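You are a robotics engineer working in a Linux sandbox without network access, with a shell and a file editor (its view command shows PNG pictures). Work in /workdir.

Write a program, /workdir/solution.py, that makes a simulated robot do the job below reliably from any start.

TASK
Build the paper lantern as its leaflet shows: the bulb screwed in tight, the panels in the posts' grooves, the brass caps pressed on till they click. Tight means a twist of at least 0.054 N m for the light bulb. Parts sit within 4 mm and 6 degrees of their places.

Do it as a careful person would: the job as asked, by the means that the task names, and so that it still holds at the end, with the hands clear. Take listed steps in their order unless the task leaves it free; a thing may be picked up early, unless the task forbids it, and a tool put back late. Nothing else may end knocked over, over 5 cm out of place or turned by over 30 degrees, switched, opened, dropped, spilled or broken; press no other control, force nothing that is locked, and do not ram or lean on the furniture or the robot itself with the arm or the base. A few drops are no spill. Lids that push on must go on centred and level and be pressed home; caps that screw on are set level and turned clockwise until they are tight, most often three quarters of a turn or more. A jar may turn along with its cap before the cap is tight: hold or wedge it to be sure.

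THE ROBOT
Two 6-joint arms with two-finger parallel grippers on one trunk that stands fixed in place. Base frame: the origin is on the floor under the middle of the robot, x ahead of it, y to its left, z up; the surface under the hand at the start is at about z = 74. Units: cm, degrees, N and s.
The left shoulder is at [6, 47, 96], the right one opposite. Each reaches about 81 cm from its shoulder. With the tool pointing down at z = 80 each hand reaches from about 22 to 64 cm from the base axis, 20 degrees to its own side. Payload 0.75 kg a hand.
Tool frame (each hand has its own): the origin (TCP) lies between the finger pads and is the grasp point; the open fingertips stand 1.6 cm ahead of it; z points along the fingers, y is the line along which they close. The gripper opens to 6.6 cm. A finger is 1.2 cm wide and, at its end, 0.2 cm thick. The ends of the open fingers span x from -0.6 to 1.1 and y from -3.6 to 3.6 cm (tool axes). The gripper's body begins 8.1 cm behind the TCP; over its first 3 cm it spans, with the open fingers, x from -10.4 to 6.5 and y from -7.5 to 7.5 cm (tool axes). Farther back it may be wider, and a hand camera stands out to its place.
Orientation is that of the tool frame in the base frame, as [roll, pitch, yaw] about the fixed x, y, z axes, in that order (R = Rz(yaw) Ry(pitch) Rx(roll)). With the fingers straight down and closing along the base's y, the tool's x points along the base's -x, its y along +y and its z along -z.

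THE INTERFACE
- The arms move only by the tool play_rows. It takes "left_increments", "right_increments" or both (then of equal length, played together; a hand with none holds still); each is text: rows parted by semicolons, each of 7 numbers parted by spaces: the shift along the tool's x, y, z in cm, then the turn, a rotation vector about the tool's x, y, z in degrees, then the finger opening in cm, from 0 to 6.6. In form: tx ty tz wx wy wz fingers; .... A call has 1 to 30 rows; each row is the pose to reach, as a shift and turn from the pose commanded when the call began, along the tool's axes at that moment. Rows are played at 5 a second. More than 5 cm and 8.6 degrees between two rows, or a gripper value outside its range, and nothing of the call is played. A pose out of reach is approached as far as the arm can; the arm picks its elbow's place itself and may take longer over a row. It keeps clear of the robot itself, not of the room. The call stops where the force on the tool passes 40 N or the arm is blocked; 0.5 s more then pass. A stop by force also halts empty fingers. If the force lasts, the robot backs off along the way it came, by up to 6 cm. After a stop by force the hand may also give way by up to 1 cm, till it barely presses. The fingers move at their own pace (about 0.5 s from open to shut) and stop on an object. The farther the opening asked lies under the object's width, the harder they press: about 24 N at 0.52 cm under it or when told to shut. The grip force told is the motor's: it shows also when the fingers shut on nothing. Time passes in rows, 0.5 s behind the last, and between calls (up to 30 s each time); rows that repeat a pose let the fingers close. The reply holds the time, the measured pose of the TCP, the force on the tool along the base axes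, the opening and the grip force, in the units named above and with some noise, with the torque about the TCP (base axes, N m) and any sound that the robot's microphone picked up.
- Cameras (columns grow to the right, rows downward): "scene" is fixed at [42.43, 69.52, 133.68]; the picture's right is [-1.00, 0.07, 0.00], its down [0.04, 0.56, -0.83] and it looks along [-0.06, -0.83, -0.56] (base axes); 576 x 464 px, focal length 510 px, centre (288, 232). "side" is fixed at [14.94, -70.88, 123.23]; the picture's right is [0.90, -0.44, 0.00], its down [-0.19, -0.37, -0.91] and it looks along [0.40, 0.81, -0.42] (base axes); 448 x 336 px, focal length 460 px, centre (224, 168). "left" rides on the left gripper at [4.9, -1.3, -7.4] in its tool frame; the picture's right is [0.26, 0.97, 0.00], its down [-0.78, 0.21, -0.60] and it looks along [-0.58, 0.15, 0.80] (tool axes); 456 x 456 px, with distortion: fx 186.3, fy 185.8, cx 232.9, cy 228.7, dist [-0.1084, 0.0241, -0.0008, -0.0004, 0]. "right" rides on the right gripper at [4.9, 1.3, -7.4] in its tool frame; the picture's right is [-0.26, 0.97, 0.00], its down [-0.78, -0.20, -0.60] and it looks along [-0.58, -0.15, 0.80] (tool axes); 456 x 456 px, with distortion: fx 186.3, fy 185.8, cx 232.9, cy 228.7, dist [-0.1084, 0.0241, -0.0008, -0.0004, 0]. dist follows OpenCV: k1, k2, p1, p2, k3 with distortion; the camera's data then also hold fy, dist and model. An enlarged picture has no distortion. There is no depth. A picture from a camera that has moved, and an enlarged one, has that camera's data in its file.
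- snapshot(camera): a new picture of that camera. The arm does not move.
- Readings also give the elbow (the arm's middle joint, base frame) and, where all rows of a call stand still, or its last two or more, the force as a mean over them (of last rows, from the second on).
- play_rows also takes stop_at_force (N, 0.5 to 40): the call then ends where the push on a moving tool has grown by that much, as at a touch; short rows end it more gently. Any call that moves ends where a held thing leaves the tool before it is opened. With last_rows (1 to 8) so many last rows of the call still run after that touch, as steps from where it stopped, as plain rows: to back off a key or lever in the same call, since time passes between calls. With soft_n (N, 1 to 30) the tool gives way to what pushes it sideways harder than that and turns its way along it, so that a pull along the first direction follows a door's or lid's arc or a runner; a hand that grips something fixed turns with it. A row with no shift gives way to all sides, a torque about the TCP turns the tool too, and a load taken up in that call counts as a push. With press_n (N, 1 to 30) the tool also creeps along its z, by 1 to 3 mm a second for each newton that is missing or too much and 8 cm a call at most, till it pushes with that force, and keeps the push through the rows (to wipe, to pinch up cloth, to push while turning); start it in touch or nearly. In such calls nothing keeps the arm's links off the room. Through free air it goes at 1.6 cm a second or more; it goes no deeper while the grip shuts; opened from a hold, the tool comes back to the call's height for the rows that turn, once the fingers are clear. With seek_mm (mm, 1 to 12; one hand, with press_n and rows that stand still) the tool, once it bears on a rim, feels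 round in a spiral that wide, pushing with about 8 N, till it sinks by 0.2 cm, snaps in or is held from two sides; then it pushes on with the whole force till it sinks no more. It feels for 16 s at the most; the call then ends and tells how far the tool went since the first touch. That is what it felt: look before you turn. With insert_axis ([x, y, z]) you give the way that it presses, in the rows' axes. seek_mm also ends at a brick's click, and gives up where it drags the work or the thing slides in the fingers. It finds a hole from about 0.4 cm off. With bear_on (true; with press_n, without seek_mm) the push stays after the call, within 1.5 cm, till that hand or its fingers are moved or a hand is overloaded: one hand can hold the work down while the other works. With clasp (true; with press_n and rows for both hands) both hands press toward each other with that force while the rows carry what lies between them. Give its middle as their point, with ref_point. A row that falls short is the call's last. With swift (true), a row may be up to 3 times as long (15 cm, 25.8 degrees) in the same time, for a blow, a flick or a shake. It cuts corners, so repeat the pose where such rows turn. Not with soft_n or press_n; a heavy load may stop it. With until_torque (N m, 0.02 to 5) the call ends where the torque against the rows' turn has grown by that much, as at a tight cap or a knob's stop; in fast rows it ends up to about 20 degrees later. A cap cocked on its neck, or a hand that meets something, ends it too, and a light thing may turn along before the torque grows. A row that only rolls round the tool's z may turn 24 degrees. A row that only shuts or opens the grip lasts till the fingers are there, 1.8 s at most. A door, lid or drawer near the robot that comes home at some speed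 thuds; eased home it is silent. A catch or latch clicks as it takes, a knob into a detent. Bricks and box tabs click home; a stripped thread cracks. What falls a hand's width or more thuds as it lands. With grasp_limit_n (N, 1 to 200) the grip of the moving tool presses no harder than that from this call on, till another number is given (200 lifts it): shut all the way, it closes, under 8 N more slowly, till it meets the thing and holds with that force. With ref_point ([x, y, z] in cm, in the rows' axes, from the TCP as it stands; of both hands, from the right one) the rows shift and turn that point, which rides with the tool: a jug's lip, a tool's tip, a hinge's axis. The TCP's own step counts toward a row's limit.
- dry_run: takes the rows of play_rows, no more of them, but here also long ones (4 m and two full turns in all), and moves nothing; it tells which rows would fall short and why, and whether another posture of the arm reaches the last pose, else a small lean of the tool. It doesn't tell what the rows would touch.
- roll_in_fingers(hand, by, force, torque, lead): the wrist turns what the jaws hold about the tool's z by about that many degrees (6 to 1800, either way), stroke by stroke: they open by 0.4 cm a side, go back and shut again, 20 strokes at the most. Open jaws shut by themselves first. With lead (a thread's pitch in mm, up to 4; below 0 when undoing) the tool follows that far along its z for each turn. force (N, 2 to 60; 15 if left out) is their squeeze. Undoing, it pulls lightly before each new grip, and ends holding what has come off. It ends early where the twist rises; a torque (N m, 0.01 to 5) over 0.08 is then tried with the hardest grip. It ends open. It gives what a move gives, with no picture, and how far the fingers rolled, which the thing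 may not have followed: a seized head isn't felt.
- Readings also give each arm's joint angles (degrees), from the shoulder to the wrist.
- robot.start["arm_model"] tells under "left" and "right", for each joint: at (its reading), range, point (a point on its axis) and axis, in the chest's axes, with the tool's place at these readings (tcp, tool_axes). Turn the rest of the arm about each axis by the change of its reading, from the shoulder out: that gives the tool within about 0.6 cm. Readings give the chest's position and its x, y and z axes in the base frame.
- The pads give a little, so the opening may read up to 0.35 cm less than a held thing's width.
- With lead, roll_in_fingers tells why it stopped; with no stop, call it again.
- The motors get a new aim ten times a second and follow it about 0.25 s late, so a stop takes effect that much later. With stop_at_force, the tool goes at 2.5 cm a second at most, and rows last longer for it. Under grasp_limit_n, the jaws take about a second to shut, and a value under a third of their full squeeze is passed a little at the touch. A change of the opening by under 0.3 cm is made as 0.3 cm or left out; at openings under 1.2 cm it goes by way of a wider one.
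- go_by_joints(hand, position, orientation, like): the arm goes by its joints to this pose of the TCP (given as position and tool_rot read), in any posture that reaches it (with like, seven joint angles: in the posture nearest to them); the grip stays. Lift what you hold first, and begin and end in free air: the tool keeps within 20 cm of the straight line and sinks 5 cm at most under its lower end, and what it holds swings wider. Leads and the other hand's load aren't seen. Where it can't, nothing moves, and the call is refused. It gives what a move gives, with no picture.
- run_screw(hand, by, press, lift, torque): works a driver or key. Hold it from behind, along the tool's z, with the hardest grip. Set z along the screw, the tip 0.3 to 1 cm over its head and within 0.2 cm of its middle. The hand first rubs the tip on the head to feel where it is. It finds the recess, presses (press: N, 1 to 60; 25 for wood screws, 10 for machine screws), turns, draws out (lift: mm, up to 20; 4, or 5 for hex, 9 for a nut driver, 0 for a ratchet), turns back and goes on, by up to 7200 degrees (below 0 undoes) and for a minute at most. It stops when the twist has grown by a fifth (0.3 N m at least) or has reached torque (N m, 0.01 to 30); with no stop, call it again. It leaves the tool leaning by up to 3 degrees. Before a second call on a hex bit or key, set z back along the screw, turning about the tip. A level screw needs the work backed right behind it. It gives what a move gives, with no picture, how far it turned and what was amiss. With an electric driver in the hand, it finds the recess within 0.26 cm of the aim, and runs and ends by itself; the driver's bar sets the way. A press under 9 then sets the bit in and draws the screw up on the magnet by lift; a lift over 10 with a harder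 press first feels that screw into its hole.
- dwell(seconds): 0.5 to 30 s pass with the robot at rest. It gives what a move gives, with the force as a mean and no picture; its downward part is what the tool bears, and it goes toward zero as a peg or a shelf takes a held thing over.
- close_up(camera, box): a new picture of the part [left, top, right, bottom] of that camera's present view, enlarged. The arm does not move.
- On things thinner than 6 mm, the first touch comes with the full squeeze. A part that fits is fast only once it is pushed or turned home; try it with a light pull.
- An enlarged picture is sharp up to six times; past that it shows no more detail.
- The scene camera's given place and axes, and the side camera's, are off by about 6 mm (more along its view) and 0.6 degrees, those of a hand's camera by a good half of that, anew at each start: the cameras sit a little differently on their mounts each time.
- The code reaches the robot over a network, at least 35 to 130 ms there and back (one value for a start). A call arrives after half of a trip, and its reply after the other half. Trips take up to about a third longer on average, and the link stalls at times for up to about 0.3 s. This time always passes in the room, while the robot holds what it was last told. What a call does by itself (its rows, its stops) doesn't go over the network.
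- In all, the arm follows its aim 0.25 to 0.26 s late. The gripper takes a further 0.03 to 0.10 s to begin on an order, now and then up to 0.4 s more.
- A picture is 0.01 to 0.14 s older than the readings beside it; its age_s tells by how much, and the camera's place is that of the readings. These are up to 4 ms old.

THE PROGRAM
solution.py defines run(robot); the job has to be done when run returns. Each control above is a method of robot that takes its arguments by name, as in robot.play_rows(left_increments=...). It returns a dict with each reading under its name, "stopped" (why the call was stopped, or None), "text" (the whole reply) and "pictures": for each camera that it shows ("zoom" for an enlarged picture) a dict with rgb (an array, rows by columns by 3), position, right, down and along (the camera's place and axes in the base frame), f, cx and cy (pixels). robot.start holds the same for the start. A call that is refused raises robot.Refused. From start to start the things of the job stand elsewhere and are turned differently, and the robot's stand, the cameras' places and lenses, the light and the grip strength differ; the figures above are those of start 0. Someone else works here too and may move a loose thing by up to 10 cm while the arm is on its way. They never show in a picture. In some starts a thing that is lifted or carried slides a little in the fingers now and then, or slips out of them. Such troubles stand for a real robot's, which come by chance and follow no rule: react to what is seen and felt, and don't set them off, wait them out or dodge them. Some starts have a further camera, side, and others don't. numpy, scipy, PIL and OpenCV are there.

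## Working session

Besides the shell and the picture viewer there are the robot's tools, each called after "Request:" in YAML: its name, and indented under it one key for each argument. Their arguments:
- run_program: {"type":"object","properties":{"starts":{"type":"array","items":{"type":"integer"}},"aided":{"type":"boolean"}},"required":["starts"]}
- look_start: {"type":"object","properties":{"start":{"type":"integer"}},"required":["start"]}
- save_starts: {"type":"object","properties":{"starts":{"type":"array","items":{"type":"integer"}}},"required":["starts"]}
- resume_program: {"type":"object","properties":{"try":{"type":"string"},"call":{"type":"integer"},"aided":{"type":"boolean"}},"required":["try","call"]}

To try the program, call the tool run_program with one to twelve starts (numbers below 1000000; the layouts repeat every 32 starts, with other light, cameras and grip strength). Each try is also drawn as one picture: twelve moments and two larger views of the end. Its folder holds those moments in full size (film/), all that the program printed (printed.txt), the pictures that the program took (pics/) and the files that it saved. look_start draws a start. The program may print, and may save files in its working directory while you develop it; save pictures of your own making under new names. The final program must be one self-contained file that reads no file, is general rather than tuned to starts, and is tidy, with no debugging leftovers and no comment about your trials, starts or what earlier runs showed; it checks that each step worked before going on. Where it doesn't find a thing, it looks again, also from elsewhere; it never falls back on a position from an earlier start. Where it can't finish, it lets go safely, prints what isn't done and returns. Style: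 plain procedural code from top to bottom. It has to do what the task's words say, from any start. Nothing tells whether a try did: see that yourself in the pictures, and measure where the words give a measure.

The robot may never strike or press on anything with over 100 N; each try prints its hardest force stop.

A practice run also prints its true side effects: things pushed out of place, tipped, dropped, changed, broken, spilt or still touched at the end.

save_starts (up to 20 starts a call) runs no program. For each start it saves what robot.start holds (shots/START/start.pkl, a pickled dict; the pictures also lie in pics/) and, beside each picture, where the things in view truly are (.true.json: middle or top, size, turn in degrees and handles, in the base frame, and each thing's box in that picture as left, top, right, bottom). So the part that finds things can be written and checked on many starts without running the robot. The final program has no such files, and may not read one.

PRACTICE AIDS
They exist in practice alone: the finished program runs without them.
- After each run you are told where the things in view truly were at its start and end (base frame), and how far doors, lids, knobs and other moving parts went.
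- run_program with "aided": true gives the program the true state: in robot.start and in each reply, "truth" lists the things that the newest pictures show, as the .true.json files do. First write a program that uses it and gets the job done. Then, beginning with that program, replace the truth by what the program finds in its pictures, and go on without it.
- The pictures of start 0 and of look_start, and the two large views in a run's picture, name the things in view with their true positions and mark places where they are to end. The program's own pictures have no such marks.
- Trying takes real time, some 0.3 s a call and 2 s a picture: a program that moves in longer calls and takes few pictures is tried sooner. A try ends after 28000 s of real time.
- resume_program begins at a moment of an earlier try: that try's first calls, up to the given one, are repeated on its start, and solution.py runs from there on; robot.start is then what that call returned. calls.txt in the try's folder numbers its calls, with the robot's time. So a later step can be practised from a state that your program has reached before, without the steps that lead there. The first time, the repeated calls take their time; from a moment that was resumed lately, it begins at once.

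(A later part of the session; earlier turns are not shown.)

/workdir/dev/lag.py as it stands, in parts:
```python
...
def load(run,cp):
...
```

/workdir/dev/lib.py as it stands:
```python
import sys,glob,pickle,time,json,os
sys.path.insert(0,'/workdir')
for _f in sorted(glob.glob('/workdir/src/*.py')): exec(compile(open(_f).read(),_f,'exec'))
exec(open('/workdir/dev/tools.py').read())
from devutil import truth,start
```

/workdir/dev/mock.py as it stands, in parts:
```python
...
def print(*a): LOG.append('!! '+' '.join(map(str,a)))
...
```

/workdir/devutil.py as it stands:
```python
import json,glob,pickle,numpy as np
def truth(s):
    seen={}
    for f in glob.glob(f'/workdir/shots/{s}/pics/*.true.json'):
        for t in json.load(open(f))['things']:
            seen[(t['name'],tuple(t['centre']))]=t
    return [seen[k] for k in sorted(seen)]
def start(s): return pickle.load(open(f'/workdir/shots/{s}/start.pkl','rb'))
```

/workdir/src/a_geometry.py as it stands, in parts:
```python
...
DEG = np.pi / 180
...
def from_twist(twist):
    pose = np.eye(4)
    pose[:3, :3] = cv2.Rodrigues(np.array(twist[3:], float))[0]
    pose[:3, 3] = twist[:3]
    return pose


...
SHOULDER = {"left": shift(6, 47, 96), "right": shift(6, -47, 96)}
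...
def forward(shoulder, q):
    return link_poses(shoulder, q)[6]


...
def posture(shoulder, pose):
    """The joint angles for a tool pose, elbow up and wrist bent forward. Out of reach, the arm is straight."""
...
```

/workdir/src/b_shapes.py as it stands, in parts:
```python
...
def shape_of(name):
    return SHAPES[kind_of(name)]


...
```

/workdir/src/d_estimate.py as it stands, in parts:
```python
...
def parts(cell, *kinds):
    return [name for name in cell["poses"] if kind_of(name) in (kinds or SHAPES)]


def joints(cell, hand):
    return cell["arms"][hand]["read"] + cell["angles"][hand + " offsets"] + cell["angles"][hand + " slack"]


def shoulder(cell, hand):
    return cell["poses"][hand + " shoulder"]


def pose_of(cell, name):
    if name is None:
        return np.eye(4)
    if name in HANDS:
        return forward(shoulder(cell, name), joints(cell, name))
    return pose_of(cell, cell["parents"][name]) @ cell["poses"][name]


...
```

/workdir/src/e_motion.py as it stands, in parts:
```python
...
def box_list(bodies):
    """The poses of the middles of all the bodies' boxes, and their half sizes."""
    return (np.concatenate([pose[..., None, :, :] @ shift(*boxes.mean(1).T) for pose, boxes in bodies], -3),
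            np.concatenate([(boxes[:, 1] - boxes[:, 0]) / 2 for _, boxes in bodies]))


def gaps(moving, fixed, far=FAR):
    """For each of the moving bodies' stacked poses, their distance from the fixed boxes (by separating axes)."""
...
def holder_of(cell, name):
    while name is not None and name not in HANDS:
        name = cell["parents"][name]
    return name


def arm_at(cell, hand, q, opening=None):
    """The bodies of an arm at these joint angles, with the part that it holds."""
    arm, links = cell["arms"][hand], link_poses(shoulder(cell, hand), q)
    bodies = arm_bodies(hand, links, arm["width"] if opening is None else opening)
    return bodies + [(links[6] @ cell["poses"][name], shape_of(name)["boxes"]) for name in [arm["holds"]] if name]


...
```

```bash
cd /workdir; cat > dev/t_path.py <<'EOF'
# t_path.py RUN view call hand : clearance of each body along a call's rows
exec(open('/workdir/dev/lib.py').read())
run,v,n,h=sys.argv[1],int(sys.argv[2]),int(sys.argv[3]),sys.argv[4]
cell,view=pickle.load(open(glob.glob(f'/workdir/runs/{run}*/views/%04d.pkl'%v)[0],'rb'))
calls={c[0]:c for c in pickle.load(open(glob.glob(f'/workdir/runs/{run}*/calls.pkl')[0],'rb'))}
arm=cell['arms'][h];T=forward(SHOULDER[h],arm['aim']);q0=joints(cell,h)
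rows=np.array([[float(x) for x in r.split()] for r in calls[n][2][h+'_increments'].split(';')])
for k,r in enumerate(rows):
    P=T@from_twist(r[:6]*(1,1,1,DEG,DEG,DEG));q=posture(SHOULDER[h],P)-arm['aim']+q0
    B=arm_at(cell,h,q[None]);best=[]
    for name in parts(cell):
        if holder_of(cell,name): continue
        fx=box_list([(pose_of(cell,name),shape_of(name)['boxes'])])
        g=[gaps([b],fx)[0] for b in B];best.append((round(min(g),1),name,int(np.argmin(g))))
    print(k,forward(shoulder(cell,h),q)[:3,3].round(1),(q/DEG).round(),sorted(best)[:2])
EOF
python3 dev/t_path.py 032_start33 666 667 right | sed 's/np.float64//g' | cut -c1-170; grep -n "def arm_bodies" -B32 -A22 src/b_shapes.py | cut -c1-170
```

```text
0 [39.  -7.5 80.2] [54. 41. 79. -9. 58. 57.] [((0.5), 'frame', 3), ((0.6), 'post 1', 5)]
1 [37.9 -7.6 81.3] [55. 40. 79. -9. 60. 57.] [((0.6), 'frame', 3), ((1.1), 'post 1', 3)]
2 [36.8 -7.8 82.6] [56. 38. 80. -9. 62. 56.] [((1.0), 'frame', 3), ((1.7), 'post 1', 3)]
3 [35.5 -8.1 83.9] [57. 36. 81. -9. 65. 56.] [((1.9), 'post 1', 3), ((2.4), 'frame', 3)]
4 [35.7 -7.8 85.4] [57. 35. 80. -9. 66. 56.] [((2.7), 'frame', 3), ((3.1), 'post 1', 3)]
5 [36.5 -7.4 87.5] [56. 34. 77. -9. 69. 56.] [((2.4), 'frame', 5), ((2.9), 'post 1', 5)]
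6 [37.3 -7.1 89.9] [56. 33. 74. -8. 72. 56.] [((2.2), 'frame', 5), ((2.7), 'post 1', 5)]
7 [38.1 -7.  92.7] [55. 32. 71. -8. 75. 55.] [((2.1), 'frame', 5), ((2.6), 'post 1', 5)]
8 [39.1 -7.6 95.2] [54. 30. 68. -9. 78. 56.] [((2.1), 'frame', 6), ((2.5), 'post 1', 6)]
9 [ 41.  -10.   96.7] [ 51.  29.  67. -11.  80.  57.] [((2.5), 'post 1', 6), ((3.5), 'frame', 6)]
10 [ 42.8 -12.8  98.4] [ 48.  28.  67. -13.  83.  58.] [((3.2), 'frame', 4), ((3.9), 'post 1', 6)]
11 [ 44.5 -15.9 100.1] [ 45.  26.  66. -15.  86.  60.] [((3.3), 'frame', 6), ((4.9), 'cap 2', 6)]
12 [ 45.9 -19.3 102. ] [ 42.  25.  66. -17.  89.  61.] [((5.1), 'frame', 6), ((6.0), 'base', 0)]
13 [ 47.1 -22.9 104. ] [ 39.  23.  65. -19.  92.  63.] [((6.0), 'base', 0), ((6.0), 'bulb', 0)]
14 [ 47.9 -26.8 106. ] [ 35.  21.  64. -22.  96.  64.] [((6.0), 'base', 0), ((6.0), 'bulb', 0)]
15 [ 48.4 -29.6 106.4] [ 33.  21.  64. -23.  98.  66.] [((6.0), 'base', 0), ((6.0), 'bulb', 0)]
16 [ 49.5 -30.1 103.3] [ 31.  24.  66. -22.  95.  72.] [((6.0), 'base', 0), ((6.0), 'bulb', 0)]
17 [ 50.6 -30.8 100.6] [ 29.  26.  67. -20.  92.  80.] [((6.0), 'base', 0), ((6.0), 'bulb', 0)]
18 [ 51.6 -31.6  98. ] [ 27.  28.  68. -19.  90.  86.] [((5.0), 'cap 3', 4), ((6.0), 'base', 0)]
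19 [ 52.3 -32.4  95.5] [ 25.  30.  69. -17.  87.  93.] [((4.6), 'frame', 3), ((4.8), 'cap 3', 4)]
20 [ 52.8 -33.2  93.1] [ 23.  32.  70. -16.  85.  99.] [((3.1), 'cap 3', 3), ((4.1), 'frame', 3)]
21 [ 53.3 -34.   91. ] [ 22.  34.  71. -15.  82. 104.] [((2.9), 'cap 3', 3), ((3.7), 'frame', 3)]
22 [ 53.5 -34.8  89. ] [ 20.  36.  72. -14.  80. 109.] [((3.4), 'cap 3', 3), ((3.7), 'frame', 3)]
23 [ 53.7 -35.5  87.2] [ 19.  37.  72. -13.  79. 114.] [((3.9), 'cap 3', 3), ((4.1), 'frame', 3)]
24 [ 53.8 -36.2  85.7] [ 18.  39.  73. -12.  77. 118.] [((4.5), 'cap 3', 3), ((4.5), 'frame', 3)]
25 [ 53.9 -36.8  84.3] [ 17.  40.  74. -11.  75. 121.] [((4.9), 'frame', 3), ((5.3), 'cap 3', 3)]
26 [ 53.9 -37.3  83. ] [ 16.  41.  74. -10.  74. 125.] [((5.6), 'frame', 3), ((6.0), 'base', 0)]
27 [ 53.9 -37.8  81.9] [ 15.  42.  75. -10.  73. 127.] [((6.0), 'base', 0), ((6.0), 'bulb', 0)]
28 [ 53.8 -38.2  81. ] [ 15.  43.  75.  -9.  72. 130.] [((6.0), 'base', 0), ((6.0), 'bulb', 0)]
29 [ 53.8 -38.6  80.1] [ 14.  43.  75.  -9.  71. 132.] [((6.0), 'base', 0), ((6.0), 'bulb', 0)]
127-
128-def shape_of(name):
129-    return SHAPES[kind_of(name)]
130-
131-
132-# ---------------------------------------------------------------- the shape of an arm
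133-
134-FINGER_TIP = 1.55
135-TIPS = np.array([0.3, 0, FINGER_TIP])
136-HAND_BODY = np.array([((-2.5, -7.5, -11.2), (3.2, 7.5, -8.1)), ((-3, -3, -18), (3.5, 3, -11.2)),
137-                      ((-10.8, -2.6, -15), (-2.5, 2.6, -9))])
138-CAMERA_STALK = np.array([((3.2, 0.1, -10), (6.3, 2.5, -6.3))])
139-ARM_LINKS = {1: [((-2.5, -3.5, 0), (2.5, 3.5, 30)), ((-2.5, -3.5, 27), (9, 3.5, 33))],
140-             2: [((-2.6, -3.3, 0), (2.6, 3.3, 30))], 4: [((-2.8, -3, -2.5), (2.8, 3, 4))]}
141-
142-
143-def mirrored(boxes):
144-    return np.sort(boxes * (1, -1, 1), axis=1)
145-
146-
147-def finger_bodies(tool, opening, slices=(0, 0.5, 1.2, 2.4, 4.2, 9.7)):
148-    """Both fingers as steps: they widen and thicken from the tip back."""
149-    finger = np.array([((-0.3 - 0.31 * taper, 0, FINGER_TIP - back),
150-                        (0.9 + 0.34 * taper, 0.2 + 0.33 * taper, FINGER_TIP - front))
151-                       for front, back, taper in zip(slices, slices[1:], np.minimum(slices[1:], 6.6))])
152-    return [(tool @ shift(0, opening / 2, 0), finger), (tool @ shift(0, -opening / 2, 0), mirrored(finger))]
153-
154-
155-def body_boxes(hand):
156-    return np.concatenate([HAND_BODY, CAMERA_STALK if hand == "right" else mirrored(CAMERA_STALK)])
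157-
158-
159:def arm_bodies(hand, links, opening):
160-    """The arm as bodies: each a pose with the boxes that it carries."""
161-    return ([(links[k], np.array(boxes, float)) for k, boxes in ARM_LINKS.items()]
162-            + [(links[6], body_boxes(hand))] + finger_bodies(links[6], opening))
```

```bash
cd /workdir; grep -n "snaps" src/*.py | cut -c1-170; grep -h "heard" runs/03*/log.txt | sed -E 's/.*heard: ([a-z ,]*).*/\1/' | sort | uniq -c; grep -n "heard" runs/031_start39/log.txt | cut -c1-150; cat vw; python3 - <<'EOF'
from PIL import Image
a=[Image.open('/workdir/runs/032_start33/film/%s'%f) for f in ('10_1155s.png','11_1339s.png')]
print(a[0].size)
EOF
```

```text
src/d_estimate.py:145:    cell["snaps"] += any(word in line for line in reply["text"].splitlines() if line.startswith("heard")
src/d_estimate.py:166:            "unread": {}, "tried": [], "rested": {}, "fitted": {}, "snaps": 0, "random": np.random.default_rng(1)}
src/j_steps.py:262:    goal, cell["snaps"] = GOALS["cap"][corner][k], 0
src/j_steps.py:302:    """Presses on a cap with the fingertips, harder step by step and without drifting, till it snaps."""
src/j_steps.py:304:    grip, snaps = inverse(pose_of(cell, name)) @ tool, cell["snaps"]
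src/j_steps.py:314:        if cell["snaps"] > snaps or stopped or drift[2] < -0.9:
src/j_steps.py:333:        if cell["snaps"] and cap_gap(cell, name) < allowed:
      1 pop, pop, pop
     68 snap
      2 snap 
      1 snap, pop 
      1 thud
864:[614 1212s]    reply play_rows heard: snap
915:[674 1296s]    reply go_by_joints heard: snap | stopped (left hand): the held thing left the tool; the commanded pose is now the measured one
962:[729 1390s]    reply play_rows heard: snap
1022:[802 1519s]    reply play_rows heard: snap
#!/usr/bin/env python3
# mv RUN cols size n n n ... : montage of logged views -> /tmp/m.png
import sys,glob,numpy as np,cv2
from PIL import Image
run,cols,size=sys.argv[1],int(sys.argv[2]),int(sys.argv[3]);ims=[]
for n in sys.argv[4:]:
    raw=n.endswith('r');n=int(n.rstrip('r'))
    if raw:
        import pickle;im=pickle.load(open(glob.glob(f'/workdir/runs/{run}*/views/{n:04d}.pkl')[0],'rb'))[1]['rgb']
    else: im=np.array(Image.open(glob.glob(f'/workdir/runs/{run}*/views/{n:04d}.jpg')[0]))
    s=size/max(im.shape[:2]);im=cv2.resize(im,None,fx=s,fy=s,interpolation=cv2.INTER_AREA if s<1 else cv2.INTER_CUBIC);cv2.putText(im,str(n),(3,14),0,.5,(255,255,0),1);ims.append(im)
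h=max(i.shape[0] for i in ims);w=max(i.shape[1] for i in ims);W=np.zeros((h*((len(ims)+cols-1)//cols),w*cols,3),np.uint8)
for k,i in enumerate(ims): W[k//cols*h:k//cols*h+i.shape[0],k%cols*w:k%cols*w+i.shape[1]]=i
Image.fromarray(W).save('/tmp/m.png')
(640, 400)
```

```bash
cd /workdir; sed -n 128,183p src/d_estimate.py | cut -c1-150; sed -n 898,918p runs/031_start39/log.txt | awk '!/   see /' | cut -c1-190; grep -n "^66[0-9]\|^65[5-9]" runs/032_start33/calls.txt | cut -c1-120; cat dev/e12.py
```

```text
    arm["read"] = read
    cell["angles"][hand + " slack"] = cell["angles"][hand + " slack"] * kept
    cell["doubt"][place, :] *= kept[:, None]
    cell["doubt"][:, place] *= kept
    loosen(cell, hand + " slack", np.diag((1 - kept ** 2) * SLACK ** 2))


def read_pose(reply, hand):
    roll, pitch, yaw = np.array(reply[hand + "_tool_rot"]) * DEG
    return shift(*reply[hand + "_position"]) @ turn_z(yaw) @ turn_y(pitch) @ turn_x(roll)


def note(cell, reply):
    """Takes the readings from a reply of the robot."""
    for hand in HANDS:
        set_reading(cell, hand, posture(SHOULDER[hand], read_pose(reply, hand)))
        cell["arms"][hand].update(width=reply[hand + "_width"], force=np.array(reply[hand + "_force"]))
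    cell["snaps"] += any(word in line for line in reply["text"].splitlines() if line.startswith("heard")
                         for word in ("snap", "click"))
    return reply


def given_pose(picture):
    pose = shift(*picture["position"])
    left, _, right = np.linalg.svd(np.c_[picture["right"], picture["down"], picture["along"]])
    pose[:3, :3] = left @ right
    return pose


def make_view(camera, picture):
    return {"camera": camera, "rgb": picture["rgb"], "dist": picture.get("dist"),
            "focal": np.array([picture["f"], picture.get("fy", picture["f"])]),
            "centre": np.array([picture["cx"], picture["cy"]]) - 0.5, "size": np.array(picture["rgb"].shape[1::-1])}


def start_cell(robot):
    cell = {"robot": robot, "doubt": np.zeros((216, 216)), "slots": {}, "poses": {}, "parents": {}, "angles": {},
            "arms": {}, "lenses": {}, "scenery": [], "ceiling": [], "reserved": [], "lost": {},
            "unread": {}, "tried": [], "rested": {}, "fitted": {}, "snaps": 0, "random": np.random.default_rng(1)}
    for hand in HANDS:
        read = posture(SHOULDER[hand], read_pose(robot.start, hand))
        cell["arms"][hand] = {"read": read, "aim": read, "opening": 6.6, "holds": None, "lift": 0}
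        set_frame(cell, hand + " shoulder", SHOULDER[hand], doubt(0.45, 0.6))
        for name, sizes in ((" offsets", JOINT_OFFSETS), (" slack", np.full(6, SLACK))):
            cell["angles"][hand + name] = np.zeros(6)
            set_doubt(cell, hand + name, np.diag(sizes ** 2))
    for name, picture in robot.start["pictures"].items():
        camera = name + " camera"
        cell["lenses"][camera] = make_view(camera, picture)
        if name in HANDS:
            mount = inverse(read_pose(robot.start, name)) @ given_pose(picture)
            set_frame(cell, camera, mount, doubt((0.35, 0.35, 0.6), 0.35), name)
        else:
            set_frame(cell, camera, given_pose(picture), doubt((0.6, 0.6, 1.3), 0.6))
    note(cell, robot.start)
    return cell
[647 1262s] ===== press_cap cap 1
[647 1262s]   -> pressing_pose left opening 0.73 x [-0.26  0.97 -0.  ] y [0.97 0.26 0.  ] z [ 0. -0. -1.]
[657 1278s]   press tips mm [-0.4 -0.1 -1.1] [34.33  6.86 94.03] F [ 0.06 -0.02 -1.5 ] read [ 1.3 -0.3  1.8] w 0.81 0.00
[658 1279s]   press tips mm [-1.8  0.4 -4. ] [34.19  6.91 93.74] F [-0. -0. -5.] read [-0.4  0.1  5.7] w 1.15 7.10
[659 1280s]   press tips mm [-2.3 -0.4 -1.8] [34.27  6.8  93.96] F [-0. -0. -8.] read [-3.8  7.1  6.5] w 0.74 10.70
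[660 1281s]    reply play_rows stopped in row 1 (left hand): the held thing left the tool; the commanded pose is now the measured one
[661 1282s]   press tips mm [-1.9 -0.8 -2.4] [34.38  6.81 93.9 ] F [ -0.  -0. -11.] read [ 2.3 -2.7  3.5] w 0.85 7.30
[662 1283s]    reply play_rows stopped in row 1 (left hand): the held thing left the tool; the commanded pose is now the measured one
[663 1284s]   press tips mm [-0.3  1.1  0.3] [34.35  6.98 94.17] F [0. 0. 0.] read [ 0.2 -1.2 -1.3] w 0.78 0.00
[664 1285s] !! Trouble: cap 1 has not clicked.
[664 1285s]   -> pressing_pose left opening 0.70 x [-0.26  0.97 -0.  ] y [0.97 0.26 0.  ] z [ 0. -0. -1.]
[670 1292s]   press tips mm [-0.  -0.5  1. ] [34.44  6.73 94.24] F [ 0.   0.  -1.5] read [-2.7  3.9  5.6] w 0.67 0.00
[671 1293s]   press tips mm [-0.5 -0.6  0.8] [34.39  6.72 94.23] F [-0. -0. -5.] read [ 2.4 -1.5 11.3] w 0.67 0.00
[672 1294s]   press tips mm [-0.8 -1.2  0.5] [34.39  6.71 94.2 ] F [-0. -0. -8.] read [ 1.9 -2.9 14.9] w 0.67 0.00
[673 1295s]    reply play_rows stopped in row 1 (left hand): the held thing left the tool; the commanded pose is now the measured one
[674 1296s]    reply go_by_joints heard: snap | stopped (left hand): the held thing left the tool; the commanded pose is now the measured one
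[674 1296s]   press tips mm [-0.9 -0.1  0.4] [34.41  6.87 94.19] F [ -0.  -0. -11.] read [-2.5  3.8 -1.7] w 0.78 5.30
[675 1297s]   press tips mm [ 0.5 -0.8  1.4] [34.49  6.7  94.28] F [0. 0. 0.] read [-4.8  6.3  1.3] w 0.59 0.00
[676 1299s] CHECKPOINT press_cap 12
655:655 1203.0 s close_up
656:656 1212.4 s play_rows
657:657 1217.2 s play_rows
658:658 1217.3 s close_up
659:659 1218.3 s play_rows
660:660 1219.6 s play_rows
661:661 1220.5 s play_rows
662:662 1221.3 s play_rows
663:663 1222.6 s play_rows
664:664 1224.4 s play_rows
665:665 1224.4 s close_up
666:666 1224.8 s close_up
667:667 1237.6 s play_rows
668:668 1238.7 s play_rows
669:669 1238.8 s close_up
exec(open('/workdir/dev/s_full.py').read())
def caps(robot):
    cell=restore(robot,'/workdir/runs/029_start2/cp_0442.pkl' if robot.start['time_s']<880 else '/workdir/runs/029_start4/cp_0470.pkl');cell['snaps']=0
    persist(cell,press_cap,'cap 2')
    for _ in range(3):
        persist(cell,fit_next,'cap');persist(cell,press_cap,list(cell["fitted"].values())[-1])
    park(cell)
run=guarded(caps)
```

```bash
cd /workdir; for s in 42 46 34; do echo "== $s"; grep -n -B7 "not where it was" runs/032_start$s/log.txt | grep -E "pick_up (l|r)|   see|!!|put_down" | sed 's/np.float64//g' | cut -c1-170 | head -24; done
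```

```text
== 42
768-[607 1166s]    see 607 left cap 3 q0.84 n219 s0  [ 0.03 -0.13 -0.07] [ 0.2  0.  -0. ]
769-[607 1166s] pick_up left cap 3 lean 0 az -74 at [-0.95  0.    1.  ] [42.59  6.94 74.94] yaw -90.2 tilt 90.0
770-[610 1198s]    see 610 scene cap 3 hidden
772:[610 1198s] !! Trouble: cap 3 is not where it was.
801-[637 1272s]    see 637 left cap 3 q0.84 n220 s0  [0.07 0.09 0.04] [ 0.1 -0.1  0.1]
802-[637 1272s] pick_up left cap 3 lean 0 az 90 at [-0.95  0.    1.6 ] [41.97  4.42 74.94] yaw 59.9 tilt 89.9
803-[639 1293s]    see 639 scene cap 3 hidden
805:[639 1293s] !! Trouble: cap 3 is not where it was.
833-[665 1355s]    see 665 left cap 3 q0.80 n171 s2  [0.02 0.09 0.05] [-0.6  2.8  0.1]
834-[665 1355s] pick_up left cap 3 lean -3 az -122 at [-0.95  0.    1.6 ] [41.96  4.44 74.95] yaw 60.6 tilt 92.8
835-[668 1386s]    see 668 scene cap 3 hidden
837:[668 1386s] !! Trouble: cap 3 is not where it was.
851-[689 1448s]    see 689 left cap 3 q0.80 n173 s4  [ 0.02 -0.2  -0.05] [-0.5  4.1 -0. ]
852-[689 1448s] pick_up left cap 3 lean -4 az -89 at [-0.95  0.    1.6 ] [42.88  4.13 74.94] yaw 90.5 tilt 94.1
853-[692 1480s]    see 692 scene cap 3 hidden
855:[692 1480s] !! Trouble: cap 3 is not where it was.
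884-[718 1547s]    see 718 left cap 3 q0.79 n169 s6  [ 0.05 -0.17 -0.12] [-0.9  4.9 -0. ]
885-[718 1547s] pick_up left cap 3 lean -5 az -89 at [-0.95  0.    1.6 ] [42.85  4.04 74.94] yaw 90.9 tilt 94.9
886-[721 1578s]    see 721 scene cap 3 hidden
888:[721 1578s] !! Trouble: cap 3 is not where it was.
902-[745 1649s]    see 745 left cap 3 q0.76 n170 s1  [ 0.03 -0.04  0.16] [-1.3  1.   0.1]
903-[745 1649s] pick_up left cap 3 lean 1 az 176 at [-0.95  0.    1.  ] [41.49  5.48 74.94] yaw 1.2 tilt 91.0
904-[747 1673s]    see 747 scene cap 3 hidden
906:[747 1673s] !! Trouble: cap 3 is not where it was.
== 46
593-[451 859s]    see 451 left cap 4 q0.49 n185 s6  [-0.3   0.17 -0.02] [-0.8  3.  -0.4]
594-[451 859s] pick_up left cap 4 lean 33 az -59 at [-0.97  0.    1.52] [53.44  0.82 74.92] yaw 120.8 tilt 92.7
595-[453 864s]    see 453 left cap 4 q0.27 n164 s1 REJECTED [-0.04  0.1  -0.08] [ 0.2  0.1 -0.1]
596-[454 864s]    see 454 scene cap 4 q0.28 n60 s12 REJECTED [ 0.01 -0.34  0.01] [-0.5 -0.  -0. ]
598:[454 864s] !! Trouble: cap 4 is not where it was.
729-[601 1145s]    see 601 right cap 3 q0.53 n80 s3  [-0.02 -0.02  0.01] [-0.2 -0.5  0.1]
733-[601 1145s] pick_up left cap 4 lean 30 az -79 at [-0.97  0.    1.08] [53.26  1.42 74.84] yaw -109.0 tilt 89.7
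734-[604 1164s]    see 604 left cap 4 q0.35 n235 s12 REJECTED [ 0.09  0.03 -0.34] [ 2.2 -0.8 -0.2]
736:[604 1164s] !! Trouble: cap 4 is not where it was.
750-[612 1169s]    see 612 side cap 4 q0.42 n48 s7 REJECTED [ 0.03 -0.29  1.01] [ 5.1 -0.9 -0. ]
751-[612 1169s]    see 612 side cap 4 q0.29 n71 s0 REJECTED [-0.   -0.15  0.05] [-2.5  0.2 -0. ]
752-[612 1169s]    see 612 side cap 4 q0.38 n49 s4 REJECTED [ 0.02 -0.71  0.51] [-0.7 -0.4 -0. ]
754-[612 1169s] pick_up left cap 4 lean -30 az -79 at [-0.67  0.    0.57] [53.25  1.41 74.86] yaw -108.5 tilt 89.5
755-[615 1189s]    see 615 left cap 4 q0.33 n198 s2 REJECTED [ 0.08 -0.04  0.09] [-0.  -0.8 -0.1]
757:[615 1189s] !! Trouble: cap 4 is not where it was.
772-[624 1198s]    see 624 side cap 4 q0.33 n48 s4 REJECTED [ 0.   -0.53  0.38] [-15.   -0.8   0. ]
773-[624 1198s]    see 624 side cap 4 q0.25 n75 s1 REJECTED [-0.01  0.04  0.22] [-6.1  0.7 -0. ]
774-[624 1198s]    see 624 side cap 4 q0.33 n63 s2 REJECTED [0.01 0.48 0.47] [ 2.2 -0.4 -0.1]
776-[624 1198s] pick_up left cap 4 lean 30 az -79 at [-0.97  0.    1.08] [53.24  1.41 74.87] yaw -108.5 tilt 89.5
777-[626 1212s]    see 626 left cap 4 q0.35 n227 s6 REJECTED [ 0.17  0.07 -0.35] [ 0.1  0.6 -0.2]
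779:[626 1212s] !! Trouble: cap 4 is not where it was.
793-[634 1215s]    see 634 side cap 4 q0.33 n72 s5 REJECTED [-0.01  0.35 -0.06] [-11.5  -2.7  -0. ]
794-[634 1215s]    see 634 side cap 4 q0.42 n49 s2  [ 0.01 -0.15  0.3 ] [ 2.6  1.7 -0. ]
795-[634 1215s]    see 634 side cap 4 q0.30 n48 s4 REJECTED [ 0.    0.37 -0.5 ] [12.6 -0.9  0. ]
== 34
718-[608 1067s]    see 608 right cap 1 q0.86 n183 s0  [-0.03 -0.14  0.06] [ 0.2 -0.2  0. ]
719-[608 1067s] pick_up right cap 1 lean 40 az -60 at [-0.92  0.    1.68] [ 45.83 -19.61  74.9 ] yaw 119.8 tilt 89.8
720-[610 1069s]    see 610 scene cap 1 hidden
722:[610 1069s] !! Trouble: cap 1 is not where it was.
```

```bash
cd /workdir; grep -n -E "=====|pick_up (l|r)|put_down|let_go|!!|reply" runs/032_start42/log.txt | sed -n '/cap 3/,$p' | grep -E "cap 3|put_down|!!" | cut -c1-150 | head -44; ./vw 032_start46 4 300 451 453 454 604 615 626 453r 604r
```

```text
745:[568 1067s] pick_up left cap 3 lean 10 az 0 at [-0.99  0.    1.43] [29.4  26.78 74.85] yaw -30.6 tilt 90.0
750:[579 1092s] put_down left [39.85  5.53 74.94] yaw 0.0 tilt 90.0
755:[585 1109s] let_go left cap 3 [39.89  5.57 74.91] yaw -0.1 tilt 90.0 lean 11 az -3
757:[588 1112s] pick_up left cap 3 lean 0 az 125 at [-0.95  0.    1.6 ] [39.88  5.36 74.94] yaw -0.3 tilt 90.0
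762:[597 1139s] put_down left [42.7   6.88 74.95] yaw -90.0 tilt 90.0
767:[604 1163s] let_go left cap 3 [42.58  6.96 74.95] yaw -90.0 tilt 90.2 lean 1 az -176
769:[607 1166s] pick_up left cap 3 lean 0 az -74 at [-0.95  0.    1.  ] [42.59  6.94 74.94] yaw -90.2 tilt 90.0
772:[610 1198s] !! Trouble: cap 3 is not where it was.
790:[617 1205s] pick_up left cap 3 lean 0 az -30 at [-0.95  0.    1.6 ] [42.45  6.97 74.86] yaw -89.9 tilt 89.9
795:[627 1243s] put_down left [42.    4.36 74.95] yaw 60.0 tilt 90.0
800:[634 1269s] let_go left cap 3 [41.97  4.48 74.89] yaw 59.9 tilt 89.9 lean 1 az -12
802:[637 1272s] pick_up left cap 3 lean 0 az 90 at [-0.95  0.    1.6 ] [41.97  4.42 74.94] yaw 59.9 tilt 89.9
805:[639 1293s] !! Trouble: cap 3 is not where it was.
822:[646 1299s] pick_up left cap 3 lean 11 az -121 at [-0.99  0.    1.17] [42.    4.43 74.85] yaw 59.3 tilt 90.8
827:[657 1335s] put_down left [42.01  4.36 74.95] yaw 60.0 tilt 90.0
832:[662 1352s] let_go left cap 3 [41.94  4.51 74.96] yaw 59.7 tilt 89.6 lean 10 az -124
834:[665 1355s] pick_up left cap 3 lean -3 az -122 at [-0.95  0.    1.6 ] [41.96  4.44 74.95] yaw 60.6 tilt 92.8
837:[668 1386s] !! Trouble: cap 3 is not where it was.
840:[669 1386s] pick_up left cap 3 lean 10 az -119 at [-0.99  0.    1.17] [41.96  4.47 74.93] yaw 60.8 tilt 89.9
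845:[680 1424s] put_down left [42.69  4.18 74.95] yaw 90.0 tilt 90.0
850:[686 1445s] let_go left cap 3 [42.87  4.12 74.98] yaw 90.0 tilt 90.0 lean 7 az -92
852:[689 1448s] pick_up left cap 3 lean -4 az -89 at [-0.95  0.    1.6 ] [42.88  4.13 74.94] yaw 90.5 tilt 94.1
855:[692 1480s] !! Trouble: cap 3 is not where it was.
873:[699 1488s] pick_up left cap 3 lean 4 az -99 at [-0.95  0.    1.  ] [42.82  4.14 74.86] yaw 89.9 tilt 94.3
878:[710 1525s] put_down left [42.68  4.17 74.95] yaw 90.0 tilt 90.0
883:[715 1544s] let_go left cap 3 [42.85  4.06 74.96] yaw 89.9 tilt 90.1 lean 3 az -89
885:[718 1547s] pick_up left cap 3 lean -5 az -89 at [-0.95  0.    1.6 ] [42.85  4.04 74.94] yaw 90.9 tilt 94.9
888:[721 1578s] !! Trouble: cap 3 is not where it was.
891:[722 1578s] pick_up left cap 3 lean 1 az -148 at [-0.95  0.    1.  ] [42.84  4.06 74.9 ] yaw 91.0 tilt 90.4
896:[735 1621s] put_down left [41.32  5.53 74.95] yaw 0.0 tilt 90.0
901:[742 1646s] let_go left cap 3 [41.46  5.52 75.15] yaw -0.2 tilt 89.8 lean -2 az -2
903:[745 1649s] pick_up left cap 3 lean 1 az 176 at [-0.95  0.    1.  ] [41.49  5.48 74.94] yaw 1.2 tilt 91.0
906:[747 1673s] !! Trouble: cap 3 is not where it was.
924:[754 1678s] pick_up left cap 3 lean -1 az -180 at [-0.95  0.    1.6 ] [41.45  5.53 74.86] yaw 1.5 tilt 90.8
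929:[765 1716s] put_down left [44.02  5.54 74.95] yaw 180.0 tilt 90.0
934:[773 1744s] let_go left cap 3 [43.99  5.52 75.01] yaw -179.9 tilt 90.1 lean -1 az 76
936:[776 1747s] pick_up left cap 3 lean 0 az -18 at [-0.95  0.    1.  ] [44.05  5.49 74.94] yaw 179.5 tilt 90.2
939:[779 1777s] !! Trouble: cap 3 is not where it was.
940:[779 1777s] !! Stopped: a step has failed again and again.
941:[781 1785s] !! Not done: cap.
```

View /tmp/m.png

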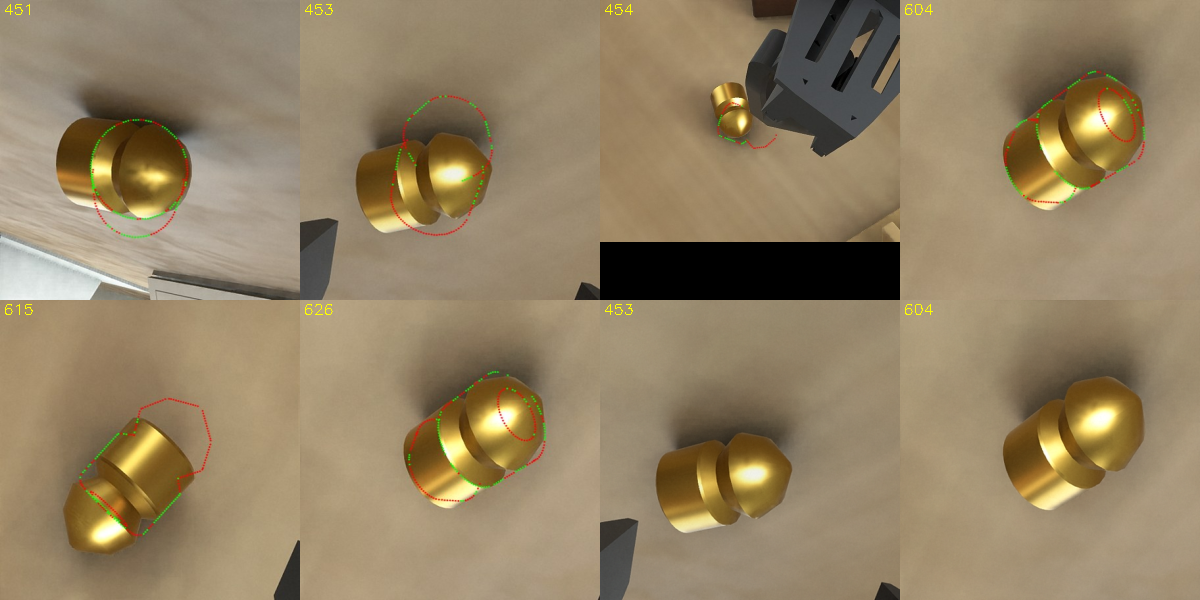

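```bash
cd /workdir; n=$(grep -n "base has moved" runs/032_start43/log.txt | head -1 | cut -d: -f1); sed -n "$((n-42)),$((n+22))p" runs/032_start43/log.txt | sed 's/np.float64//g' | cut -c1-170
```

```text
[463 858s]   -> line_up base sd 0.039 mm [ 62.6  15.6 142.7] deg [ 0.   0.2 93.4]
[463 858s]   -> in_grooves False [[[11.87, -0.54], [2.09, -1.17]], [[-0.32, -1.54], [-1.05, 8.23]]]
[464 861s]   -> ease_in mm [ 5.7 -3.6 -2.7] deg [ 0.3 -0.3  0.6] F [0. 0. 0.] read [ 3.   0.2 -5.8]
[466 863s]    see 466 scene base q0.77 n43 s10  [ 0.14 -0.19  0.  ] [ 0.  -0.  -1.6]
[466 863s]    see 466 scene post 3 q0.52 n186 s0  [ 0.01 -0.02 -0.  ] [ 0.1  0.1 -0.2]
[466 863s]    see 466 scene post 4 hidden
[466 863s]    see 466 scene panel 1 q0.74 n170 s1  [ 0.03 -0.03  0.09] [-0.   0.3 -0.1]
[467 863s]    see 467 right base q0.75 n190 s2  [ 0.04 -0.04 -0.  ] [-0.  -0.  -0.1]
[467 863s]    see 467 right post 3 q0.80 n169 s1  [ 0.01  0.01 -0.  ] [ 0.1 -0.2 -0.4]
[467 863s]    see 467 right post 4 q0.53 n50 s2  [ 0.01 -0.01 -0.01] [0.7 0.7 0.5]
[467 863s]    see 467 right panel 1 q0.67 n184 s1  [-0.07 -0.04 -0.07] [ 0.  0. -0.]
[467 863s]   -> line_up base sd 0.039 mm [ 62.1   9.2 193. ] deg [-0.   0.9 80.7]
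[471 868s]   -> hover mm [ 5.8 -3.  -4.8] deg [-0.2 -0.7  0.7]
[472 869s]   -> ease_in mm [ 6.2 -3.8  1.4] deg [-0.3 -0.1  0.4] F [0. 0. 0.] read [-3.1  4.9  4.1]
[474 878s]   -> ease_in mm [ 4.7 -4.1 -2.2] deg [-0.7 -0.1  0.8] F [0. 0. 0.] read [-8.9  6.3  3.1]
[475 883s]   -> ease_in mm [ 12.7 -14.7  -0.9] deg [-1.9  0.1  2.4] F [0. 0. 0.] read [13.7 -2.5 -4.6]
[477 891s]   -> ease_in mm [ 7.7 -9.   0.9] deg [-1.4  0.1  1.6] F [0. 0. 0.] read [-5.6  5.2  3.6]
[478 891s]    see 478 right base q0.17 n204 s2 REJECTED [-0.07 -0.04  0.  ] [0.  0.  0.7]
[478 891s]    see 478 right post 3 q0.35 n190 s14 REJECTED [ 0.43 -0.02  0.  ] [-0.1  0.8  1. ]
[478 891s]    see 478 right post 4 q0.23 n43 s0 REJECTED [-0.    0.01  0.  ] [0.  0.1 0.5]
[478 891s]    see 478 right panel 1 q0.76 n193 s0  [ 0.02  0.06 -0.04] [0.2 0.  0.2]
[479 891s]    see 479 scene base q0.27 n51 s1 REJECTED [-0.   -0.09  0.  ] [0. 0. 0.]
[479 891s]    see 479 scene post 3 q0.19 n69 s4 REJECTED [ 0.04 -0.12  0.  ] [1.3 0.  1.3]
[479 891s]    see 479 scene post 4 hidden
[479 891s]    see 479 scene panel 1 q0.83 n134 s0  [ 0.01 -0.03 -0.01] [-0.2 -0.  -0.1]
[480 891s]    see 480 side base q0.21 n124 s6 REJECTED [-0.22 -0.13 -0.  ] [-0.1  0.  -0.1]
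[480 891s]    see 480 side post 3 q0.21 n62 s1 REJECTED [ 0.09 -0.06 -0.03] [0.1 0.2 0.4]
[480 891s]    see 480 side post 4 q0.46 n42 s9  [-0.15 -0.05  0.03] [-1.6  2.8 -1.1]
[480 891s]    see 480 side panel 1 q0.20 n36 s1 REJECTED [0.11 0.02 0.  ] [ 0.1 -0.  -0. ]
[481 891s]    see 481 right base q0.16 n211 s2 REJECTED [-0.02  0.11  0.  ] [-0.   0.   0.4]
[481 891s]    see 481 right post 3 q0.31 n190 s14 REJECTED [ 0.43 -0.01  0.  ] [-0.1  0.8  1. ]
[481 891s]    see 481 right post 4 q0.26 n40 s8 REJECTED [ 0.09 -0.19  0.  ] [1.7 0.9 0.7]
[481 891s]    see 481 right panel 1 q0.77 n191 s0  [ 0.  0. -0.] [ 0. -0.  0.]
[482 891s]    see 482 scene base q0.28 n52 s0 REJECTED [-0.   -0.02  0.  ] [ 0.  -0.  -0.2]
[482 891s]    see 482 scene post 3 q0.18 n71 s1 REJECTED [ 0.06 -0.09  0.  ] [0.5 0.1 0.1]
[482 891s]    see 482 scene post 4 hidden
[482 891s]    see 482 scene panel 1 q0.73 n134 s0  [ 0.   -0.01 -0.  ] [-0.  0. -0.]
[484 897s]    see 484 right base q0.17 n116 s1 REJECTED [-0.04  0.15  0.04] [ 0.1 -0.   0.3]
[484 897s]    see 484 right post 3 q0.30 n160 s8 REJECTED [0.4  0.02 0.07] [-0.4  0.5  0.7]
[484 897s]    see 484 right post 4 q0.08 n129 s1 REJECTED [ 0.   -0.08  0.1 ] [ 0.4  0.2 -0.1]
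[484 897s]    see 484 right panel 1 q0.68 n240 s4  [ 0.03  0.11 -0.04] [ 0.1 -0.   0.1]
[484 897s] lose base
[484 897s] !! Trouble: the base has moved.
[486 898s]    see 486 side base q0.20 n211 s3 REJECTED [ 0.22 -0.55  0.03] [0.  0.  4.5]
[486 898s]    see 486 side base q0.22 n206 s4 REJECTED [ 0.1  -0.79  0.02] [-0.  -0.  -4.2]
[486 898s]    see 486 side base q0.13 n221 s2 REJECTED [ 0.1   0.04 -0.  ] [-0.   0.   8.7]
[486 898s]    see 486 side base q0.45 n187 s13 REJECTED [-0.42 -1.11  0.04] [-0.1  0.  13.2]
[486 898s]    see 486 side base q0.43 n198 s12 REJECTED [-0.96 -0.75  0.11] [-0.1  0.  -3.7]
[486 898s]    see 486 side base q0.31 n168 s2 REJECTED [-0.12 -0.33  0.05] [-0.  0. -4.]
[487 898s]    see 487 right base q0.21 n227 s6 REJECTED [-0.93  0.42  0.01] [ 0.   0.  -3.6]
[487 898s]    see 487 right base q0.14 n220 s2 REJECTED [ 0.15  0.46 -0.  ] [ 0.  -0.  -4.6]
[487 898s]    see 487 right base q0.26 n151 s16 REJECTED [-0.39  1.37  0.01] [ 0.  -0.  11.8]
[487 898s]    see 487 right base q0.55 n98 s8 REJECTED [-0.61  0.86  0.  ] [0.  0.  8.4]
[487 898s]    see 487 right base q0.43 n84 s5 REJECTED [ 0.32  0.75 -0.  ] [ 0.  -0.  -5.2]
[487 898s]    see 487 right base q0.12 n130 s2 REJECTED [-0.34  0.24 -0.  ] [ 0.  -0.  -5.1]
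[487 898s]   -> find_turned False
[489 898s]    see 489 scene base q0.30 n111 s2 REJECTED [ 0.51 -1.61  0.  ] [-0.  0.  5.]
[489 898s]    see 489 scene base q0.87 n166 s2  [ 0.11 -1.2   0.  ] [ 0.1 -0.   1.9]
[489 898s]    see 489 scene base q0.10 n75 s2 REJECTED [0.7 0.  0. ] [  0.    0.  -10.9]
[489 898s]   -> examine scene camera base [45.55  8.81] True [45.67  5.82 74.  ] yaw 1.9 tilt 0.0
[489 898s] !! Trouble: panel 1 is held so that it cannot be put anywhere.
[490 900s] !! Trouble: panel 1 is held so that it cannot be put anywhere.
[491 901s] !! Trouble: panel 1 is held so that it cannot be put anywhere.
[492 902s] !! Trouble: panel 1 is held so that it cannot be put anywhere.
[492 902s] !! Trouble: panel 1 is held so that it cannot be put anywhere.
```

```bash
cd /workdir; n=$(grep -n "base has moved" runs/032_start43/log.txt | head -1 | cut -d: -f1); head -$((n-42)) runs/032_start43/log.txt | awk '!/   see /' | tail -24 | sed 's/np.float64//g' | cut -c1-170; grep -E "choose_site|keep_site|slide_base" runs/032_start43/log.txt | cut -c1-170; python3 - <<'EOF'
exec(open('/workdir/dev/lib.py').read())
for n,k,kw,r in pickle.load(open('/workdir/runs/032_start43/calls.pkl','rb')):
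    if 445<=n<=477: print(n,r['left_position'],r['left_tool_rot'],r['left_joint angles'] if 'left_joint angles' in r else '')
EOF
```

```text
[427 786s]   -> in_grooves False [[[14.7, -0.01], [6.26, 0.3]], [[-0.43, -3.07], [-0.07, 5.08]]]
[428 790s]   -> ease_in mm [ 2.1  0.6 -2.9] deg [ 0.7 -0.3 -0.1] F [0. 0. 0.] read [-3.6  3.1  2.5]
[432 792s]   -> line_up base sd 0.102 mm [ 63.1  -1.4 201.1] deg [  1.4   0.7 101. ]
[436 797s]   -> hover mm [ 5.  -8.8 11.1] deg [-0.1  1.   0.9]
[437 798s]   -> ease_in mm [ 3.5 -8.4 32.5] deg [-0.5  2.7  0.7] F [0. 0. 0.] read [-8.4 11.  32.7]
[439 806s]   -> ease_in mm [ 1.2 -9.2 27.7] deg [-0.5  2.5  0.6] F [0. 0. 0.] read [-9.1 11.1 26.2]
[440 810s]   -> ease_in mm [ 2.5 -8.4 11.3] deg [-1.   1.3  1.1] F [0. 0. 0.] read [-3.4  4.6 15.4]
[441 816s]   -> ease_in mm [ 6.9 -9.8 10.6] deg [-0.8  0.8  1.1] F [0. 0. 0.] read [-4.7  8.  13.9]
[443 816s]   -> line_up base sd 0.057 mm [ 65.   11.8 163.5] deg [ 0.2 -2.  91. ]
[443 816s]   -> in_grooves False [[[11.38, -1.51], [1.59, -1.32]], [[-0.88, -1.2], [-1.69, 8.57]]]
[444 824s]   -> ease_in mm [ 10.1 -15.   24.5] deg [-1.   2.1  1.4] F [0. 0. 0.] read [-6.2  9.8 22.1]
[446 824s]   -> line_up base sd 0.046 mm [ 69.7  11.  165.5] deg [-2.4  0.6 91.4]
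[446 824s]   -> in_grooves False [[[11.32, -2.0], [1.52, -1.83]], [[-0.86, -1.93], [-1.47, 7.79]]]
[447 826s]   -> ease_in mm [ 3.1 -4.1 -6.3] deg [-0.1 -0.8  0.5] F [0. 0. 0.] read [ 8.5 -3.2 -5.9]
[450 828s]   -> line_up base sd 0.041 mm [ 61.2   7.8 193.5] deg [ 0.4 -0.2 81. ]
[454 832s]   -> hover mm [ 5.5 -2.9 -5.6] deg [ 0.2 -0.5  0.8]
[455 834s]   -> ease_in mm [ 4.9 -4.5  3.5] deg [-0.5  0.3  0.7] F [0. 0. 0.] read [-3.7  5.2  5.4]
[456 840s]   -> ease_in mm [10.2 -5.8 -2.9] deg [-0.1 -0.2  1.2] F [0. 0. 0.] read [-8.2  7.2  1.6]
[457 845s]   -> ease_in mm [ 15.1 -15.4  -1.3] deg [-1.1 -0.3  2.3] F [0. 0. 0.] read [11.6 -0.4 -4.1]
[458 851s]   -> ease_in mm [ 8.6 -8.2 -0.7] deg [-0.3 -0.1  1.1] F [0. 0. 0.] read [-6.1  7.5  3.3]
[460 851s]   -> line_up base sd 0.047 mm [ 61.4  12.8 150.1] deg [-0.2 -0.4 92.3]
[460 851s]   -> in_grooves False [[[11.76, -0.99], [1.96, -1.05]], [[-0.12, -1.43], [-0.68, 8.35]]]
[461 858s]   -> ease_in mm [ 12.2 -10.6   1.8] deg [-0.   0.2  1.5] F [0. 0. 0.] read [-5.4  8.6  6.2]
[463 858s]   -> line_up base sd 0.039 mm [ 62.6  15.6 142.7] deg [ 0.   0.2 93.4]
[72 150s]   -> choose_site [45.92  5.87 74.05] yaw 0.0 tilt 0.0 cpu 58
[88 204s] slide_base [53.09  2.28 74.05] yaw 26.8 tilt 0.0 -> [45.92  5.87 74.05] yaw -0.0 tilt 0.0
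[104 232s]   -> slide_base [45.99  5.96 74.05] yaw 0.2 tilt 0.1
[214 406s] ===== keep_site 
[214 406s] keep_site site [45.92  5.87 74.05] yaw 0.0 tilt 0.0 base [45.99  5.81 74.05] yaw 0.9 tilt 0.1
447 [50.73, 4.61, 103.7] [-5.1, -72.3, 95.7] [27.6, 43.5, 0.0, 78.7, 120.5, 77.5, 48.2]
448 [51.08, 4.77, 104.03] [-2.8, -71.8, 82.3] [25.9, 50.3, 0.0, 64.9, 113.0, 84.8, 60.3]
451 [51.8, 5.18, 102.8] [-2.7, -70.7, 80.8] [25.2, 54.0, 0.0, 61.0, 113.0, 86.9, 61.2]
452 [51.68, 5.21, 101.3] [-4.0, -71.6, 82.1] [25.1, 54.9, 0.0, 61.5, 112.2, 87.1, 59.5]
453 [51.77, 5.01, 101.21] [-2.5, -71.9, 80.9] [25.3, 54.9, 0.0, 61.5, 112.2, 86.5, 59.8]
454 [51.7, 4.98, 101.21] [-2.6, -71.9, 80.9] [25.3, 54.9, 0.0, 61.5, 112.2, 86.6, 59.8]
455 [51.73, 5.09, 100.15] [-4.5, -71.0, 82.6] [25.3, 56.7, 0.0, 60.7, 112.8, 87.7, 58.3]
456 [52.01, 4.76, 99.49] [-3.6, -71.6, 82.3] [25.4, 57.6, 0.0, 59.9, 112.7, 86.8, 58.3]
457 [51.84, 4.93, 99.71] [-7.9, -71.4, 98.2] [26.7, 50.2, 0.0, 74.9, 120.7, 80.5, 45.2]
458 [51.25, 4.94, 99.78] [-5.3, -71.3, 94.5] [26.9, 49.8, 0.0, 75.8, 120.4, 81.4, 46.0]
461 [51.67, 4.93, 99.03] [-3.9, -71.0, 92.4] [26.7, 51.7, 0.0, 73.6, 120.1, 82.1, 46.9]
464 [51.19, 3.85, 104.03] [-3.4, -71.5, 89.4] [27.5, 47.4, 0.0, 70.9, 117.7, 79.6, 54.1]
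465 [51.69, 3.96, 103.99] [-1.2, -70.9, 76.2] [26.1, 56.0, 0.0, 54.2, 111.8, 86.7, 66.8]
468 [52.14, 4.03, 102.95] [-2.6, -70.7, 76.4] [25.8, 59.2, 0.0, 50.0, 111.4, 87.9, 67.8]
469 [52.16, 4.14, 102.69] [-3.9, -70.6, 77.7] [25.7, 59.5, 0.0, 49.9, 111.4, 88.1, 67.2]
470 [52.12, 3.98, 100.59] [-2.6, -72.3, 76.6] [25.7, 60.9, 0.0, 50.3, 110.0, 87.9, 66.0]
471 [52.02, 3.83, 101.26] [-3.7, -72.2, 77.6] [25.9, 60.2, 0.0, 50.4, 110.0, 87.6, 66.2]
472 [52.1, 3.98, 99.89] [-3.8, -71.6, 77.3] [25.8, 62.3, 0.0, 49.4, 110.4, 88.6, 65.3]
473 [51.61, 3.36, 99.58] [-8.8, -71.4, 83.1] [26.6, 61.9, 0.0, 51.0, 111.0, 88.0, 62.1]
474 [51.96, 3.17, 99.53] [-5.0, -71.5, 78.9] [26.6, 63.1, 0.0, 48.5, 110.9, 87.7, 64.6]
475 [51.97, 3.61, 99.69] [-9.8, -71.1, 95.7] [27.3, 54.0, 0.0, 67.1, 117.9, 81.5, 49.7]
476 [51.3, 3.86, 100.05] [-9.9, -71.1, 95.0] [27.3, 52.7, 0.0, 69.0, 117.5, 82.4, 49.4]
477 [51.49, 3.76, 99.88] [-8.3, -71.2, 93.5] [27.3, 53.2, 0.0, 68.4, 117.5, 82.3, 50.0]
```

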